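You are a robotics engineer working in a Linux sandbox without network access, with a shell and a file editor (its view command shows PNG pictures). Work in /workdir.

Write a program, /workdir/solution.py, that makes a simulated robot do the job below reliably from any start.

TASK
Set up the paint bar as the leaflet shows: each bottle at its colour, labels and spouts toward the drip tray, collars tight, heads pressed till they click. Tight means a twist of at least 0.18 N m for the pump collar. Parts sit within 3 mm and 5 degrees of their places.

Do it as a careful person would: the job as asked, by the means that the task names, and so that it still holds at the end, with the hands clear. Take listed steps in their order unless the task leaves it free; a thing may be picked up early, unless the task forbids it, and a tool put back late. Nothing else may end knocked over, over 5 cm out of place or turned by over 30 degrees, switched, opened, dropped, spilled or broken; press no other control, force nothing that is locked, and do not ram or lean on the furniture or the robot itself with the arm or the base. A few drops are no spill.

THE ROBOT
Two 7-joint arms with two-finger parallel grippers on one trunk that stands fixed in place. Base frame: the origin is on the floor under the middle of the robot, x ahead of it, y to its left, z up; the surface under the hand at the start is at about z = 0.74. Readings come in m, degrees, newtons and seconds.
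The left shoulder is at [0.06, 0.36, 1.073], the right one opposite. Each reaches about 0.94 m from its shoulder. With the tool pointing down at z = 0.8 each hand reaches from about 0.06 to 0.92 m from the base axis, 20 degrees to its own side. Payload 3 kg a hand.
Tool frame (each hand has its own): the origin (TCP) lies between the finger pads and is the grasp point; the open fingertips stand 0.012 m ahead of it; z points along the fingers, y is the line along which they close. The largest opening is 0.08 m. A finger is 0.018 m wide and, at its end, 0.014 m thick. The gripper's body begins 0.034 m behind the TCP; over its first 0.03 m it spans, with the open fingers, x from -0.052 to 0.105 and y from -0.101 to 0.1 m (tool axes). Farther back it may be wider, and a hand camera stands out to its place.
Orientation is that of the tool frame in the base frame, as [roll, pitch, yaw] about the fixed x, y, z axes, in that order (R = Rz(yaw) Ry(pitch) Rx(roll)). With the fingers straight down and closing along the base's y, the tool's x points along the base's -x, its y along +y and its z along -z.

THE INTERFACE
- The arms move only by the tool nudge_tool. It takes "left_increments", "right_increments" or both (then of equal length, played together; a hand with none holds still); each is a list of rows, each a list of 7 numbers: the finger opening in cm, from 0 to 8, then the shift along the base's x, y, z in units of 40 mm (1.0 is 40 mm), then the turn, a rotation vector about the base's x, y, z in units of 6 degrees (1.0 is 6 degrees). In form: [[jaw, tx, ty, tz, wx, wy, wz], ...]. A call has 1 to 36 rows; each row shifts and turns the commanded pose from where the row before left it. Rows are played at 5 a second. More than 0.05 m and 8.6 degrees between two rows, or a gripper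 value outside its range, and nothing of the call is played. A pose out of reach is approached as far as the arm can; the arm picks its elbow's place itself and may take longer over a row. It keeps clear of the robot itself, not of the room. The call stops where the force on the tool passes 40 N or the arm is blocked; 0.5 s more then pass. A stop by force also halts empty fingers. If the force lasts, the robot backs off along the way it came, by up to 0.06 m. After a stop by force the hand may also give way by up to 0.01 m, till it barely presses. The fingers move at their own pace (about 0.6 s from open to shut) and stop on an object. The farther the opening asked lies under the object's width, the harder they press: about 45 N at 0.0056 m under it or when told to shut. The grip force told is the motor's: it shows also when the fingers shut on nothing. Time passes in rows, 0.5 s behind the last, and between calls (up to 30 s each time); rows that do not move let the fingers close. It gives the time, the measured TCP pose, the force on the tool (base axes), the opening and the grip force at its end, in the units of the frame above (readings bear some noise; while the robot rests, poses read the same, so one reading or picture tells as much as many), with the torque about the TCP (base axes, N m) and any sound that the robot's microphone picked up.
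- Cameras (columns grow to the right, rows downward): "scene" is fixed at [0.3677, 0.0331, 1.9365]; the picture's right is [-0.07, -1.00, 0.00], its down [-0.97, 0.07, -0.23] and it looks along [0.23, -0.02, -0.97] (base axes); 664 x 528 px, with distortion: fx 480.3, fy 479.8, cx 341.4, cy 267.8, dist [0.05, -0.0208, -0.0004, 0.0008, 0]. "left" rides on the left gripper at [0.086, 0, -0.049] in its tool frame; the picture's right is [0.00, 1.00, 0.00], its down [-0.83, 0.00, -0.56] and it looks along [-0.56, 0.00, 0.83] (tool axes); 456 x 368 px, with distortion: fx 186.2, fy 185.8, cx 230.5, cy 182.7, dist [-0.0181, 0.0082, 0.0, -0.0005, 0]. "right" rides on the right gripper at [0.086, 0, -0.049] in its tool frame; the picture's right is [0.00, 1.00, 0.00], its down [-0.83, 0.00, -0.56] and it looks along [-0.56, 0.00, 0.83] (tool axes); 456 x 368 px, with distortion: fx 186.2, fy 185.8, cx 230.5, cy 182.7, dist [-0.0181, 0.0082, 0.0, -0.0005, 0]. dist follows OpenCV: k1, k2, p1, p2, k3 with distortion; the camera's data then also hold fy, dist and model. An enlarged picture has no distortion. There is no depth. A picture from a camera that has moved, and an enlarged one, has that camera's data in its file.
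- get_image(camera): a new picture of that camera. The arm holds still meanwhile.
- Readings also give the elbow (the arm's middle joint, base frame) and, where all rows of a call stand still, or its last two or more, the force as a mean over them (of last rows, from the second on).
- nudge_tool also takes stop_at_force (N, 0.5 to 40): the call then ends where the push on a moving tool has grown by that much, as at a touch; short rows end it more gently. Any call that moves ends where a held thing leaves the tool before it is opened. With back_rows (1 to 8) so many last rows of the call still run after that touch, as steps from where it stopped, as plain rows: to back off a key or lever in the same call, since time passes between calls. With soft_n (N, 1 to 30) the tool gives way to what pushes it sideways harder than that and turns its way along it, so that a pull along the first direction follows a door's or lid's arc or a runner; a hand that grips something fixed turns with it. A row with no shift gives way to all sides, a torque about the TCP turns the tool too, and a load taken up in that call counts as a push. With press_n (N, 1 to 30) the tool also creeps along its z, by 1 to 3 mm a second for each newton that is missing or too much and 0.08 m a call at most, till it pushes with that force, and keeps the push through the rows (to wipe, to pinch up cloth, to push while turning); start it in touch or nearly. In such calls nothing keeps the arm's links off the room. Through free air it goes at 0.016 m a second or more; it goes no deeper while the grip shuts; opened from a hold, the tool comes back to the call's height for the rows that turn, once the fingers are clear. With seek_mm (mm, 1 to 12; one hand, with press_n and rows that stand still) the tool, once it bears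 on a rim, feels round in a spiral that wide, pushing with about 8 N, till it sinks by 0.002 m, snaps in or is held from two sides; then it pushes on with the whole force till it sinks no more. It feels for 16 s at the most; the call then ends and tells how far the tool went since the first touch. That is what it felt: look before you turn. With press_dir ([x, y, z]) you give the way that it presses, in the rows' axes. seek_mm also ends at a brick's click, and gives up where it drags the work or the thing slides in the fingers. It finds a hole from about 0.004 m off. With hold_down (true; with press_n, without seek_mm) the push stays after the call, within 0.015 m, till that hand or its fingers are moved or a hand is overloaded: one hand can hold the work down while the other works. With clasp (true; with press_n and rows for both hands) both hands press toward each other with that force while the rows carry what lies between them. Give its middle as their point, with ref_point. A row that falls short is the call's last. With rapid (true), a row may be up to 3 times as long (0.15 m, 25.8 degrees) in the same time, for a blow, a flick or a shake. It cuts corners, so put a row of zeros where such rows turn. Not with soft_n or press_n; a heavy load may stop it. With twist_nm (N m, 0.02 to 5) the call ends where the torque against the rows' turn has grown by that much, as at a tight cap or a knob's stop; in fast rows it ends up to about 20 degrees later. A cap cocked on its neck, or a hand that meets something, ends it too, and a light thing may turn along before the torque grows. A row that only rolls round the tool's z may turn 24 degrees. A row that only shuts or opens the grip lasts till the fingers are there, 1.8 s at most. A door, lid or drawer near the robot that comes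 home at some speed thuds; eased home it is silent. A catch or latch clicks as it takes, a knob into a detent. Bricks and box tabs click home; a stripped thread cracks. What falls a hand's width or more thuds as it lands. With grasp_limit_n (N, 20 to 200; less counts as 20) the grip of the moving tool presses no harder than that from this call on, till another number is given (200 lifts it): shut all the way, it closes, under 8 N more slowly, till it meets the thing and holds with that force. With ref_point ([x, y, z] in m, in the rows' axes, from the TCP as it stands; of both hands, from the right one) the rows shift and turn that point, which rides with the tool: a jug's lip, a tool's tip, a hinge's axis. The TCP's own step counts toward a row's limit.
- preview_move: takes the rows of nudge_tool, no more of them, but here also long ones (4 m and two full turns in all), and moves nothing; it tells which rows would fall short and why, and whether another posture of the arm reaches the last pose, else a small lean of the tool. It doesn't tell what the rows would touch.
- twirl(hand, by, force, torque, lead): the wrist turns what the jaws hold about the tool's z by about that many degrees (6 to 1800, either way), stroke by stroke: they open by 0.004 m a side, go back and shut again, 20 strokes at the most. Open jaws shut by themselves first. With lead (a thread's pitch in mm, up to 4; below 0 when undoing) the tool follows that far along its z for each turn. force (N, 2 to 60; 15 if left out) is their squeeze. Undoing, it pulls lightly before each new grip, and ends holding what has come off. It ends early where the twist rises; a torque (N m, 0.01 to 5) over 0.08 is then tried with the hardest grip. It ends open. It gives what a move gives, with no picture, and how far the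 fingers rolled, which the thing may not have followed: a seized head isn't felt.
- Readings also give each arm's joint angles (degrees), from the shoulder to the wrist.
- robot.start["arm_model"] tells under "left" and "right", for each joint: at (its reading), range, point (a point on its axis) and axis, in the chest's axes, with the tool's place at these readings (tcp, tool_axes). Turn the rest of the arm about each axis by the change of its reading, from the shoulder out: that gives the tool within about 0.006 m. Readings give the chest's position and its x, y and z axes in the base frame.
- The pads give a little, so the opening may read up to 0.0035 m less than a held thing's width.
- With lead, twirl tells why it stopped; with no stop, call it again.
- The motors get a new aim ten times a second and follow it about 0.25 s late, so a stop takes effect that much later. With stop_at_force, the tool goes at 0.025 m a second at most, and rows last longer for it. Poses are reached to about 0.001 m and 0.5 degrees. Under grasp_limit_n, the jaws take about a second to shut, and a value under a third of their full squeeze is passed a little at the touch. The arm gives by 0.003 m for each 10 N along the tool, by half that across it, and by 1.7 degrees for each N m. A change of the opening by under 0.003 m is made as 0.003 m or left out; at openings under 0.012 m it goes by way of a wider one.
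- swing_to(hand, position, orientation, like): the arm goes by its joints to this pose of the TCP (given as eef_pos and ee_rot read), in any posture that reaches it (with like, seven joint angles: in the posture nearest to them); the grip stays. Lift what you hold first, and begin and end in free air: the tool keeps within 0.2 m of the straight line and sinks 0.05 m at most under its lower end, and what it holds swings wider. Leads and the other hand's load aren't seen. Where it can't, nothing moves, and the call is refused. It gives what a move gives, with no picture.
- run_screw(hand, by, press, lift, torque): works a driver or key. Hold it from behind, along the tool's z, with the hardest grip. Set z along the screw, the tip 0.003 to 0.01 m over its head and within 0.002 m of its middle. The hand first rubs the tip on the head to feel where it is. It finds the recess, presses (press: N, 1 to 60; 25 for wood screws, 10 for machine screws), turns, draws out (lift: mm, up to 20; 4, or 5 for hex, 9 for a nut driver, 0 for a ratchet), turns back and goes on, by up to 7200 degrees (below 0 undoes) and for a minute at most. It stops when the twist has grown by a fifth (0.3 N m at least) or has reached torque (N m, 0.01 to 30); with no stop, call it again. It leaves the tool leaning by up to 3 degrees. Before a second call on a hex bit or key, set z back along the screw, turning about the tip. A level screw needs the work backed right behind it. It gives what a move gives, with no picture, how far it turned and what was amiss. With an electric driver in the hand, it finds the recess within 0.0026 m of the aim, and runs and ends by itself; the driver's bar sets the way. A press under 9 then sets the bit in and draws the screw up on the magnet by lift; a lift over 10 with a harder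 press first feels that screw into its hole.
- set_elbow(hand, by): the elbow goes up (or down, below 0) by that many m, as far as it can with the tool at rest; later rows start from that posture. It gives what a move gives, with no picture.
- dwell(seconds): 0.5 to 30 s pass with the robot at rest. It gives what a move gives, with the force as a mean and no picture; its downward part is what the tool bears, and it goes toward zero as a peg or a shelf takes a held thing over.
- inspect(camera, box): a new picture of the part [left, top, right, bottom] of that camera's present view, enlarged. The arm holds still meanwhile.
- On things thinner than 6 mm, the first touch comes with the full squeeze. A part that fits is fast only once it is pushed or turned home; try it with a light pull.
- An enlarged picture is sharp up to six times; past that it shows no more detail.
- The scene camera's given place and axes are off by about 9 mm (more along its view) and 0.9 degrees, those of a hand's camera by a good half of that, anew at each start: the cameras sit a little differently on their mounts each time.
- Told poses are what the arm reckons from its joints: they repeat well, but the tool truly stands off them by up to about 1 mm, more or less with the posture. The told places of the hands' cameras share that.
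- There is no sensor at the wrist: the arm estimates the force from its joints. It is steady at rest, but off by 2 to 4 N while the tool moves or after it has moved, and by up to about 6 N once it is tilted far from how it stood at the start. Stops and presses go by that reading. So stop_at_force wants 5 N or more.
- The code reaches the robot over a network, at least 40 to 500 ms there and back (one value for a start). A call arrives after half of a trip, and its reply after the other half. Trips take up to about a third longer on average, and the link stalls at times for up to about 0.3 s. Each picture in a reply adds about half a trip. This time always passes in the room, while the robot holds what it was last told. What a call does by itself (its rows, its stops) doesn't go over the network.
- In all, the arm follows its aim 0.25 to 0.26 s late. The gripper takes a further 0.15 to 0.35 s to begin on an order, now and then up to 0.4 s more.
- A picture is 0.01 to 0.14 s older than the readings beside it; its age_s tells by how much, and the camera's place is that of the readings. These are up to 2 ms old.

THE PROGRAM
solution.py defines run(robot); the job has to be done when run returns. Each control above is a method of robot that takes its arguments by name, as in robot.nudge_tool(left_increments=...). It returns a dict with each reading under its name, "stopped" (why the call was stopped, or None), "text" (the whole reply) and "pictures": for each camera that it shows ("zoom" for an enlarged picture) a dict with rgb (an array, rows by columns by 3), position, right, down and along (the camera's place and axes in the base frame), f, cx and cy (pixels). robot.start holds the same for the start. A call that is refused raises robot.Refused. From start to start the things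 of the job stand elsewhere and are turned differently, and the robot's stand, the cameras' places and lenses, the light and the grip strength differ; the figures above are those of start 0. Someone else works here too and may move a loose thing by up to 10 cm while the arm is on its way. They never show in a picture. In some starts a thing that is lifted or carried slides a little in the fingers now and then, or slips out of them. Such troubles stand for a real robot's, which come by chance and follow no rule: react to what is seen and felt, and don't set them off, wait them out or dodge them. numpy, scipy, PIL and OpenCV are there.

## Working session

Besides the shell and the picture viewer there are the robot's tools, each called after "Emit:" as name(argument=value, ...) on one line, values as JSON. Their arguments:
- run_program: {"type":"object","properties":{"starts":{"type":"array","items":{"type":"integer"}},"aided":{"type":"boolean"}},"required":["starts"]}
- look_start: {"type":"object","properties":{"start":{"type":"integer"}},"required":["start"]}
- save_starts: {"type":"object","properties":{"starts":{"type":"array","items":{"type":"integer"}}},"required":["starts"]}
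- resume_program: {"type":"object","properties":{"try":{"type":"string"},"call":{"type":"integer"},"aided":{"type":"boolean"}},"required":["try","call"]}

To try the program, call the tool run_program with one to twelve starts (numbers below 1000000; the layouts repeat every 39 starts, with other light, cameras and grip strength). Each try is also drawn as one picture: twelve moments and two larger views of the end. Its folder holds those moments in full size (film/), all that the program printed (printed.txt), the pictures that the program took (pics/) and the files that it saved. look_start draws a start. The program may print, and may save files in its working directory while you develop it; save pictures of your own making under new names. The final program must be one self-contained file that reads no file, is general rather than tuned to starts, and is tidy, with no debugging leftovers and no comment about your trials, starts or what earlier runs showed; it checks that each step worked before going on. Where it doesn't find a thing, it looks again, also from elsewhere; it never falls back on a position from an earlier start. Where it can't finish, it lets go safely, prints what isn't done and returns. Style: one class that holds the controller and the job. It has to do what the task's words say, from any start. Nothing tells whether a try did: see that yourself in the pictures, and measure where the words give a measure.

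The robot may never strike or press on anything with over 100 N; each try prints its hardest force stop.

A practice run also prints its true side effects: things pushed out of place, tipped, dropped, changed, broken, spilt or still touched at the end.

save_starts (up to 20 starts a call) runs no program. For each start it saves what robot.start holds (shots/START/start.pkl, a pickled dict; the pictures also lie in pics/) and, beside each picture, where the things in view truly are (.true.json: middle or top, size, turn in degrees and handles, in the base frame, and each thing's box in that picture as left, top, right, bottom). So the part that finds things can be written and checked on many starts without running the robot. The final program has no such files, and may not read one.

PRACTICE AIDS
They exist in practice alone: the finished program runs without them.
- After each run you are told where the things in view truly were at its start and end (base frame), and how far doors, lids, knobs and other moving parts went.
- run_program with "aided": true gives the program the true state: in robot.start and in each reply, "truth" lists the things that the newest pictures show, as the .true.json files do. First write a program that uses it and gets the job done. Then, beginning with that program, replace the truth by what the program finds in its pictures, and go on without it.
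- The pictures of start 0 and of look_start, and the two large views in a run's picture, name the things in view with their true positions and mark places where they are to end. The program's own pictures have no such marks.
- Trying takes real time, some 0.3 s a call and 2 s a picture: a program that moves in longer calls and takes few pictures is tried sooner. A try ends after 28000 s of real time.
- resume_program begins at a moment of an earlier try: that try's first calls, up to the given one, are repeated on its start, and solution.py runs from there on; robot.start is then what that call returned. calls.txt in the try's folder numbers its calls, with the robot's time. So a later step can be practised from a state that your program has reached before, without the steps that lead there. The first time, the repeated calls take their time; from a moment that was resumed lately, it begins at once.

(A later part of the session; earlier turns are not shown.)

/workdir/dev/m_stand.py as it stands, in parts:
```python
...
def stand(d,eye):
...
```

Emit:
run_program(starts=[35,36,37,38,120])

```text
start 35: the program ran to its end; ended at 2321 s after 1153 calls; force stops 0; side effects: none; picture: runs/045_start35/film.png
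truly, at the start (base frame, m): paint bar stand middle [0.619, 0.068, 0.761], turned -174.0 degrees; square yellow paint bottle middle [0.447, 0.272, 0.796], turned 7.0 degrees; pump barrel middle [0.891, -0.168, 0.813], turned -91.0 degrees; square blue paint bottle middle [0.573, 0.371, 0.796], turned 106.0 degrees; pump barrel middle [0.89, -0.238, 0.813], turned -91.0 degrees; square green paint bottle middle [0.589, 0.204, 0.796], turned -96.0 degrees; pump barrel middle [0.888, -0.308, 0.813], turned -91.0 degrees; drip tray middle [0.778, 0.292, 0.748], turned -96.0 degrees; steel grate middle [0.683, 0.374, 0.752], turned -100.0 degrees; pump collar middle [0.691, -0.081, 0.748], turned -175.0 degrees; pump head middle [0.786, -0.166, 0.774], turned -91.0 degrees; pump collar middle [0.595, -0.107, 0.748], turned 178.0 degrees; pump head middle [0.784, -0.236, 0.774], turned -91.0 degrees; pump collar middle [0.683, -0.275, 0.754], turned 26.0 degrees; pump head middle [0.783, -0.306, 0.774], turned -91.0 degrees; drying board middle [0.797, -0.237, 0.788], turned -91.0 degrees
truly, at the end (base frame, m): paint bar stand middle [0.502, -0.001, 0.761], turned -144.0 degrees; square yellow paint bottle middle [0.582, 0.015, 0.808], turned -144.0 degrees; pump barrel middle [0.581, 0.016, 0.841], turned -85.0 degrees; square blue paint bottle middle [0.523, -0.028, 0.808], turned -144.0 degrees; square green paint bottle middle [0.462, -0.072, 0.808], turned -144.0 degrees; pump barrel middle [0.463, -0.072, 0.841], turned -55.0 degrees; drip tray middle [0.482, 0.028, 0.758], turned -144.0 degrees; steel grate middle [0.482, 0.029, 0.766], turned -145.0 degrees; pump collar middle [0.523, -0.028, 0.86], turned 15.0 degrees; pump head middle [0.567, 0.036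, 0.905], turned -145.0 degrees; pump collar middle [0.462, -0.072, 0.86], turned -30.0 degrees; pump head middle [0.509, -0.008, 0.905], turned -145.0 degrees; pump collar middle [0.582, 0.015, 0.86], turned -131.0 degrees; pump head middle [0.448, -0.051, 0.905], turned -145.0 degrees
the yellow bottle has slipped out of the fingers
the head has slipped out of the fingers
The paint bar is set up.

start 36: the program ran to its end; ended at 2061 s after 1069 calls; force stops 0; side effects: none; picture: runs/045_start36/film.png
truly, at the start (base frame, m): paint bar stand middle [0.761, 0.1, 0.761], turned 86.0 degrees; square yellow paint bottle middle [0.637, 0.35, 0.796], turned 12.0 degrees; pump barrel middle [0.843, -0.156, 0.813], turned -90.0 degrees; square blue paint bottle middle [0.614, 0.514, 0.796], turned -136.0 degrees; pump barrel middle [0.843, -0.226, 0.813], turned -90.0 degrees; square green paint bottle middle [0.517, 0.184, 0.796], turned -40.0 degrees; pump barrel middle [0.843, -0.296, 0.813], turned -90.0 degrees; drip tray middle [0.819, 0.379, 0.748], turned -90.0 degrees; steel grate middle [0.739, 0.386, 0.752], turned -85.0 degrees; pump collar middle [0.538, -0.05, 0.748], turned -99.0 degrees; pump head middle [0.738, -0.156, 0.774], turned -90.0 degrees; pump collar middle [0.55, -0.14, 0.748], turned -109.0 degrees; pump head middle [0.738, -0.226, 0.774], turned -90.0 degrees; pump collar middle [0.526, -0.26, 0.748], turned 7.0 degrees; pump head middle [0.738, -0.296, 0.774], turned -90.0 degrees; drying board middle [0.751, -0.226, 0.788], turned -90.0 degrees
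truly, at the end (base frame, m): paint bar stand middle [0.68, 0.06, 0.761], turned 101.0 degrees; square yellow paint bottle middle [0.661, -0.02, 0.808], turned 101.0 degrees; pump barrel middle [0.662, -0.02, 0.841], turned -80.0 degrees; square blue paint bottle middle [0.647, 0.054, 0.808], turned 101.0 degrees; pump barrel middle [0.647, 0.054, 0.841], turned -79.0 degrees; square green paint bottle middle [0.633, 0.126, 0.808], turned 101.0 degrees; pump barrel middle [0.633, 0.126, 0.841], turned -50.0 degrees; drip tray middle [0.715, 0.066, 0.758], turned 101.0 degrees; steel grate middle [0.715, 0.066, 0.766], turned -79.0 degrees; pump collar middle [0.633, 0.126, 0.86], turned 92.0 degrees; pump head middle [0.686, -0.015, 0.906], turned 101.0 degrees; pump collar middle [0.647, 0.054, 0.86], turned 71.0 degrees; pump head middle [0.671, 0.059, 0.906], turned 101.0 degrees; pump collar middle [0.661, -0.02, 0.86], turned -176.0 degrees; pump head middle [0.658, 0.131, 0.906], turned 101.0 degrees
the tray has moved
the blue bottle has slipped out of the fingers
The paint bar is set up.

start 37: the program ran to its end; ended at 1777 s after 944 calls; force stops 0; side effects: none; picture: runs/045_start37/film.png
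truly, at the start (base frame, m): paint bar stand middle [0.695, 0.085, 0.761], turned -5.0 degrees; square yellow paint bottle middle [0.659, 0.366, 0.796], turned 141.0 degrees; pump barrel middle [0.87, -0.133, 0.813], turned -105.0 degrees; square blue paint bottle middle [0.568, 0.637, 0.796], turned 165.0 degrees; pump barrel middle [0.852, -0.201, 0.813], turned -105.0 degrees; square green paint bottle middle [0.422, 0.24, 0.796], turned -82.0 degrees; pump barrel middle [0.833, -0.268, 0.813], turned -105.0 degrees; drip tray middle [0.77, 0.38, 0.748], turned -94.0 degrees; steel grate middle [0.657, 0.578, 0.752], turned -78.0 degrees; pump collar middle [0.461, -0.04, 0.748], turned -30.0 degrees; pump head middle [0.769, -0.105, 0.774], turned -105.0 degrees; pump collar middle [0.57, -0.103, 0.748], turned 116.0 degrees; pump head middle [0.75, -0.173, 0.774], turned -105.0 degrees; pump collar middle [0.456, -0.118, 0.748], turned -177.0 degrees; pump head middle [0.732, -0.24, 0.774], turned -105.0 degrees; drying board middle [0.762, -0.176, 0.788], turned -105.0 degrees
truly, at the end (base frame, m): paint bar stand middle [0.541, 0.08, 0.761], turned -5.0 degrees; square yellow paint bottle middle [0.471, 0.121, 0.808], turned -5.0 degrees; pump barrel middle [0.47, 0.121, 0.841], turned -56.0 degrees; square blue paint bottle middle [0.544, 0.115, 0.808], turned -5.0 degrees; pump barrel middle [0.545, 0.115, 0.841], turned -36.0 degrees; square green paint bottle middle [0.618, 0.107, 0.808], turned -5.0 degrees; pump barrel middle [0.619, 0.107, 0.841], turned -54.0 degrees; drip tray middle [0.538, 0.044, 0.758], turned 175.0 degrees; steel grate middle [0.538, 0.043, 0.766], turned 175.0 degrees; pump collar middle [0.618, 0.107, 0.86], turned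 164.0 degrees; pump head middle [0.468, 0.096, 0.905], turned -5.0 degrees; pump collar middle [0.471, 0.121, 0.86], turned -40.0 degrees; pump head middle [0.542, 0.09, 0.905], turned -5.0 degrees; pump collar middle [0.544, 0.115, 0.86], turned 18.0 degrees; pump head middle [0.616, 0.082, 0.905], turned -6.0 degrees
The paint bar is set up.

start 38: the program ran to its end; ended at 1826 s after 906 calls; force stops 0; side effects: none; picture: runs/045_start38/film.png
truly, at the start (base frame, m): paint bar stand middle [0.716, -0.038, 0.761], turned 84.0 degrees; square yellow paint bottle middle [0.546, 0.247, 0.796], turned 160.0 degrees; pump barrel middle [0.862, -0.25, 0.813], turned -68.0 degrees; square blue paint bottle middle [0.56, 0.327, 0.796], turned -5.0 degrees; pump barrel middle [0.888, -0.315, 0.813], turned -68.0 degrees; square green paint bottle middle [0.568, 0.005, 0.796], turned 56.0 degrees; pump barrel middle [0.915, -0.38, 0.813], turned -68.0 degrees; drip tray middle [0.791, 0.25, 0.748], turned -88.0 degrees; steel grate middle [0.666, 0.276, 0.752], turned -115.0 degrees; pump collar middle [0.566, -0.153, 0.748], turned -61.0 degrees; pump head middle [0.765, -0.289, 0.774], turned -68.0 degrees; pump collar middle [0.719, -0.383, 0.754], turned -68.0 degrees; pump head middle [0.791, -0.354, 0.774], turned -68.0 degrees; pump collar middle [0.789, -0.491, 0.752], turned 127.0 degrees; pump head middle [0.817, -0.419, 0.774], turned -68.0 degrees; paint bar leaflet middle [0.962, 0.251, 0.873], turned -91.0 degrees
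truly, at the end (base frame, m): paint bar stand middle [0.717, -0.038, 0.761], turned 84.0 degrees; square yellow paint bottle middle [0.676, -0.108, 0.808], turned 85.0 degrees; pump barrel middle [0.676, -0.108, 0.841], turned -67.0 degrees; square blue paint bottle middle [0.683, -0.034, 0.808], turned 84.0 degrees; pump barrel middle [0.684, -0.034, 0.841], turned -6.0 degrees; square green paint bottle middle [0.691, 0.04, 0.808], turned 84.0 degrees; pump barrel middle [0.691, 0.04, 0.841], turned -97.0 degrees; drip tray middle [0.753, -0.041, 0.758], turned -96.0 degrees; steel grate middle [0.754, -0.041, 0.766], turned -96.0 degrees; pump collar middle [0.683, -0.034, 0.86], turned 120.0 degrees; pump head middle [0.701, -0.111, 0.905], turned 85.0 degrees; pump collar middle [0.676, -0.108, 0.86], turned 126.0 degrees; pump head middle [0.709, -0.036, 0.905], turned 84.0 degrees; pump collar middle [0.691, 0.04, 0.86], turned -27.0 degrees; pump head middle [0.716, 0.038, 0.905], turned 85.0 degrees
The paint bar is set up.

start 120: the program ran to its end; ended at 1799 s after 909 calls; force stops 0; side effects: none; picture: runs/045_start120/film.png
truly, at the start (base frame, m): paint bar stand middle [0.746, 0.056, 0.761], turned 99.0 degrees; square yellow paint bottle middle [0.594, 0.383, 0.796], turned -139.0 degrees; pump barrel middle [0.903, -0.218, 0.813], turned -107.0 degrees; square blue paint bottle middle [0.476, 0.392, 0.796], turned -37.0 degrees; pump barrel middle [0.883, -0.285, 0.813], turned -107.0 degrees; square green paint bottle middle [0.662, 0.292, 0.796], turned 164.0 degrees; pump barrel middle [0.862, -0.352, 0.813], turned -107.0 degrees; drip tray middle [0.767, 0.318, 0.748], turned -108.0 degrees; steel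 grate middle [0.622, 0.514, 0.752], turned 158.0 degrees; pump collar middle [0.574, -0.115, 0.748], turned -21.0 degrees; pump head middle [0.803, -0.187, 0.774], turned -107.0 degrees; pump collar middle [0.681, -0.193, 0.752], turned 156.0 degrees; pump head middle [0.782, -0.254, 0.774], turned -107.0 degrees; pump collar middle [0.495, -0.297, 0.748], turned 11.0 degrees; pump head middle [0.762, -0.321, 0.774], turned -107.0 degrees; drying board middle [0.794, -0.258, 0.788], turned -107.0 degrees
truly, at the end (base frame, m): paint bar stand middle [0.6, 0.081, 0.761], turned 99.0 degrees; square yellow paint bottle middle [0.579, 0.002, 0.808], turned 99.0 degrees; pump barrel middle [0.579, 0.002, 0.841], turned -90.0 degrees; square blue paint bottle middle [0.567, 0.075, 0.808], turned 99.0 degrees; pump barrel middle [0.567, 0.075, 0.841], turned -80.0 degrees; square green paint bottle middle [0.555, 0.149, 0.808], turned 99.0 degrees; pump barrel middle [0.555, 0.149, 0.841], turned -51.0 degrees; drip tray middle [0.636, 0.085, 0.758], turned 99.0 degrees; steel grate middle [0.636, 0.086, 0.766], turned 99.0 degrees; pump collar middle [0.567, 0.075, 0.86], turned 159.0 degrees; pump head middle [0.604, 0.006, 0.905], turned 99.0 degrees; pump collar middle [0.555, 0.149, 0.86], turned 5.0 degrees; pump head middle [0.592, 0.079, 0.905], turned 99.0 degrees; pump collar middle [0.579, 0.002, 0.86], turned -134.0 degrees; pump head middle [0.58, 0.153, 0.904], turned 99.0 degrees
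The paint bar is set up.
```

```bash
cd /workdir
cat dev/v8_p1_vision.py dev/v8_p2_job.py | cmp - solution.py && cmp solution.py runs/045_start120/solution.py && echo "solution.py is the tested one"
grep -nE "open\(|pickle|truth|import |start [0-9]|TODO|debug" solution.py
ls runs/045_start35/film; ls runs/045_start35/pics | tail -8
python3 - <<'EOF'
import numpy as np
# start: stand(x,y,yaw), bottles Y,B,G (x,y,yaw), tray, grate, heads (x,y,yaw)
E={30:[(680,60,117),[(684,-21,117),(650,44,118),(615,110,117)],(712,75,117),(712,76,-62),[(706,-9,118),(672,55,117),(637,122,118)]],
31:[(601,20,-164),[(682,8,-164),(611,-12,-164),(539,-32,-164)],(591,54,16),(591,55,15),[(676,32,-164),(604,12,-164),(532,-8,-164)]],
32:[(440,-120,-137),[(518,-94,-137),(464,-144,-137),(409,-195,-137)],(415,-93,-137),(414,-93,-137),[(501,-76,-136),(447,-126,-137),(392,-176,-137)]],
33:[(725,145,-77),[(742,225,-77),(758,152,-77),(775,82,-77)],(690,138,103),(690,138,-77),[(718,220,-77),(734,147,-78),(751,76,-77)]],
34:[(460,-61,-152),[(542,-56,-152),(477,-91,-152),(410,-126,-152)],(442,-29,-152),(443,-29,-152),[(530,-34,-152),(465,-69,-152),(397,-103,-152)]],
35:[(502,-1,-144),[(582,15,-144),(523,-28,-144),(462,-72,-144)],(482,28,-144),(482,29,-145),[(567,36,-145),(509,-8,-145),(448,-51,-145)]],
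36:[(680,60,101),[(661,-20,101),(647,54,101),(633,126,101)],(715,66,101),(715,66,-79),[(686,-15,101),(671,59,101),(658,131,101)]],
37:[(541,80,-5),[(471,121,-5),(544,115,-5),(618,107,-5)],(538,44,175),(538,43,175),[(468,96,-5),(542,90,-5),(616,82,-6)]],
38:[(717,-38,84),[(676,-108,85),(683,-34,84),(691,40,84)],(753,-41,-96),(754,-41,-96),[(701,-111,85),(709,-36,84),(716,38,85)]],
120:[(600,81,99),[(579,2,99),(567,75,99),(555,149,99)],(636,85,99),(636,86,99),[(604,6,99),(592,79,99),(580,153,99)]],
59:[(677,65,-146),[(757,79,-146),(696,37,-145),(635,-5,-146)],(656,95,-146),(654,95,-146),[(743,100,-146),(682,58,-146),(622,16,-146)]],
65:[(451,-48,-79),[(472,32,-79),(485,-41,-79),(499,-114,-79)],(416,-53,-79),(416,-53,-79),[(447,28,-80),(461,-46,-79),(475,-119,-79)]]}
for k,(s,B,t,g,H) in E.items():
    y=np.radians(s[2]); R=np.array([[np.cos(y),np.sin(y)],[-np.sin(y),np.cos(y)]])
    off=lambda p,n: np.hypot(*(R@np.subtract(p[:2],s[:2])-n)); ang=lambda p,m: abs((p[2]-s[2]+m/2)%m-m/2)
    print(k,'bottles %.1f'%max(off(b,(x,34.2)) for b,x in zip(B,(-74,0,74))),'heads %.1f'%max(off(h,(x,9.2)) for h,x in zip(H,(-74,0,74))),
      'tray %.1f grate %.1f (in tray %.1f)'%(off(t,(0,-35.7)),off(g,(0,-35.7)),np.hypot(*np.subtract(g[:2],t[:2]))),'max turn',max([ang(p,360) for p in B+H]+[ang(t,180),ang(g,180)]))
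EOF
```

```text
solution.py is the tested one
7:import functools
8:import itertools
9:from types import SimpleNamespace
11:import cv2
12:import numpy as np
13:from scipy.linalg import eigh
14:from scipy.spatial.distance import cdist
15:from scipy.spatial.transform import Rotation
00_0s.png
01_62s.png
02_134s.png
03_214s.png
04_346s.png
05_563s.png
06_778s.png
07_1016s.png
08_1253s.png
09_1546s.png
10_1905s.png
11_2321s.png
991_zoom.json
991_zoom.png
993_zoom.json
993_zoom.png
995_zoom.json
995_zoom.png
998_zoom.json
998_zoom.png
30 bottles 1.0 heads 1.3 tray 1.2 grate 0.3 (in tray 1.0) max turn 1.0
31 bottles 1.3 heads 1.4 tray 0.4 grate 0.7 (in tray 1.0) max turn 1.0
32 bottles 1.2 heads 1.2 tray 1.1 grate 1.9 (in tray 1.0) max turn 1.0
33 bottles 1.4 heads 1.1 tray 1.1 grate 1.1 (in tray 0.0) max turn 1.0
34 bottles 1.0 heads 2.2 tray 1.3 grate 0.5 (in tray 1.0) max turn 0.0
35 bottles 1.1 heads 1.7 tray 1.0 grate 1.5 (in tray 1.0) max turn 1.0
36 bottles 0.9 heads 1.2 tray 0.8 grate 0.8 (in tray 0.0) max turn 0.0
37 bottles 0.9 heads 0.9 tray 0.4 grate 1.4 (in tray 1.0) max turn 1.0
38 bottles 0.9 heads 1.5 tray 0.9 grate 1.7 (in tray 1.0) max turn 1.0
120 bottles 1.3 heads 1.6 tray 1.7 grate 0.9 (in tray 1.0) max turn 0.0
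59 bottles 1.1 heads 1.3 tray 1.1 grate 3.1 (in tray 2.0) max turn 1.0
65 bottles 1.8 heads 1.9 tray 1.8 grate 1.8 (in tray 0.0) max turn 1.0
```

View /workdir/runs/045_start35/film.png

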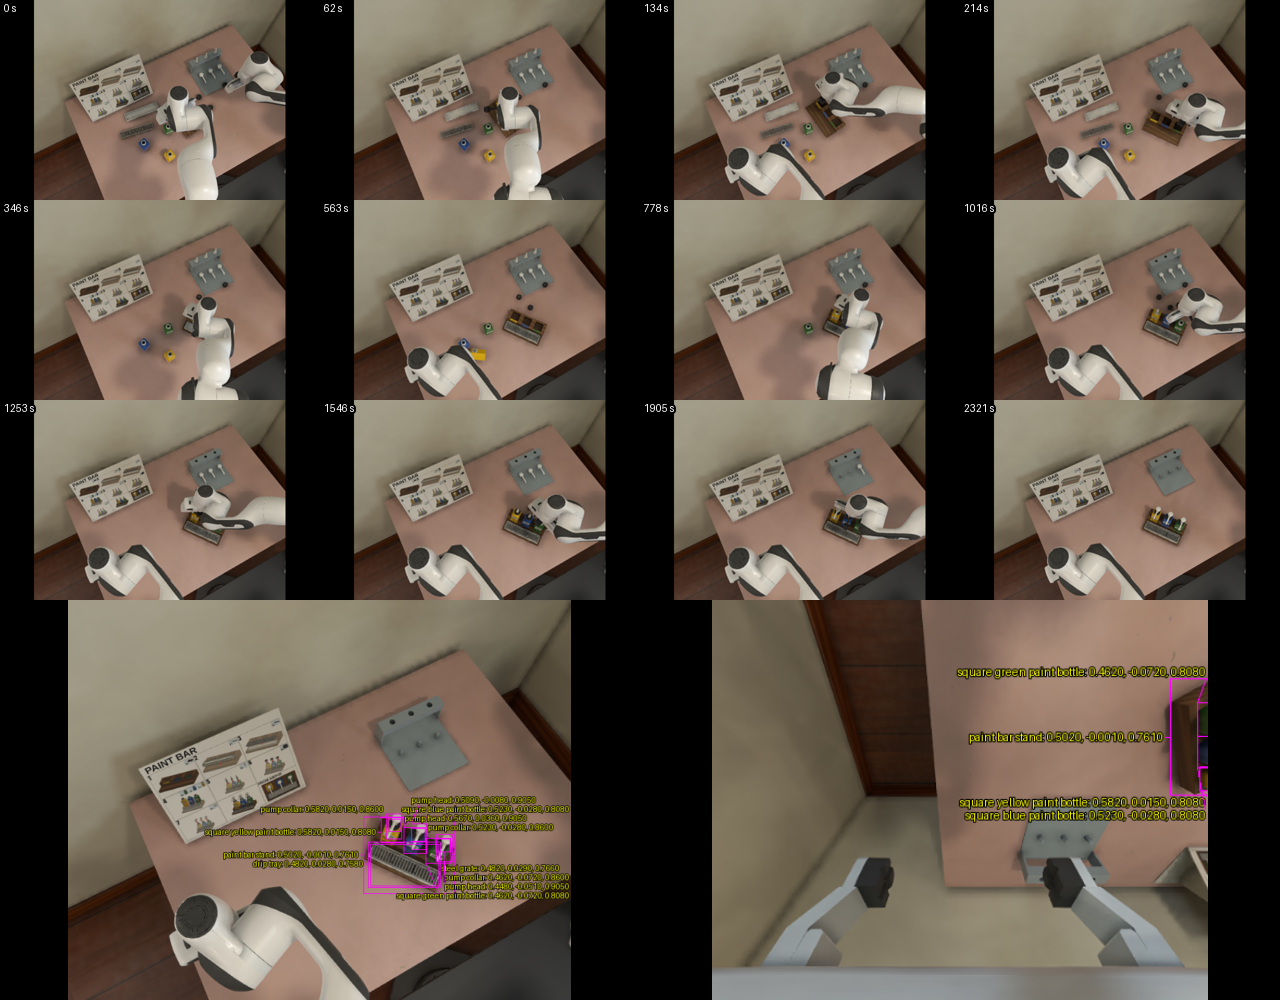

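```bash
cd /workdir; python3 - <<'EOF'
import cv2,glob,numpy as np
S={'044_start30':(680,60),'044_start31':(601,20),'044_start32':(440,-120),'044_start33':(725,145),'044_start34':(460,-61),'045_start35':(502,-1),'045_start36':(680,60),'045_start37':(541,80),'045_start38':(717,-38),'045_start120':(600,81),'043_start59':(677,65),'043_start65':(451,-48)}
ims=[]
for r in S:
    im=cv2.imread(sorted(glob.glob(f'runs/{r}/film/11_*.png'))[0]); im=cv2.resize(im,(498,396),interpolation=cv2.INTER_AREA)
    cv2.putText(im,r[4:],(6,22),0,.7,(0,255,255),2); ims.append(im)
cv2.imwrite('/tmp/ends.png',np.vstack([np.hstack(ims[i:i+4]) for i in (0,4,8)]))
EOF
```

```text
(no output)
```

View /tmp/ends.png

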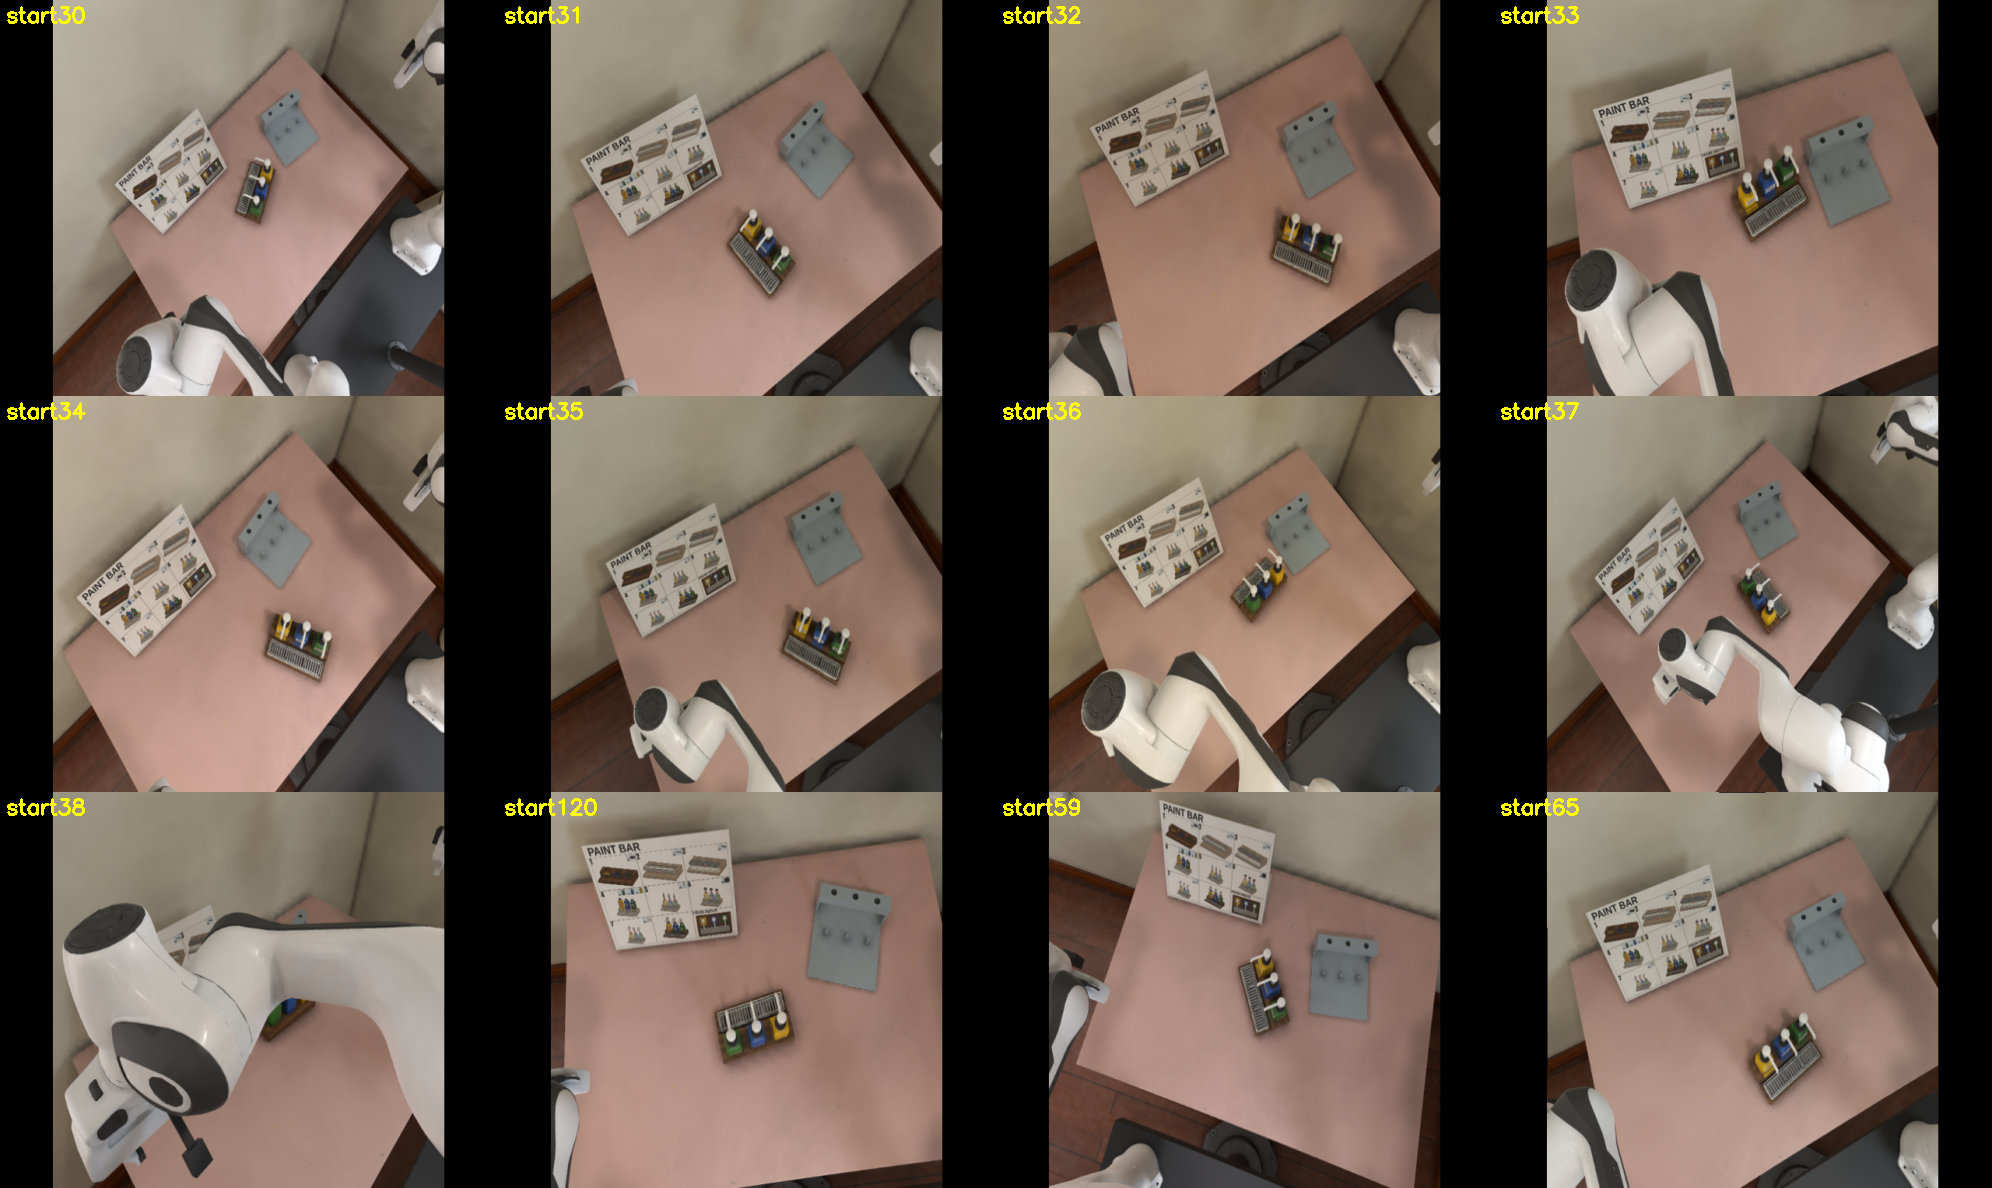

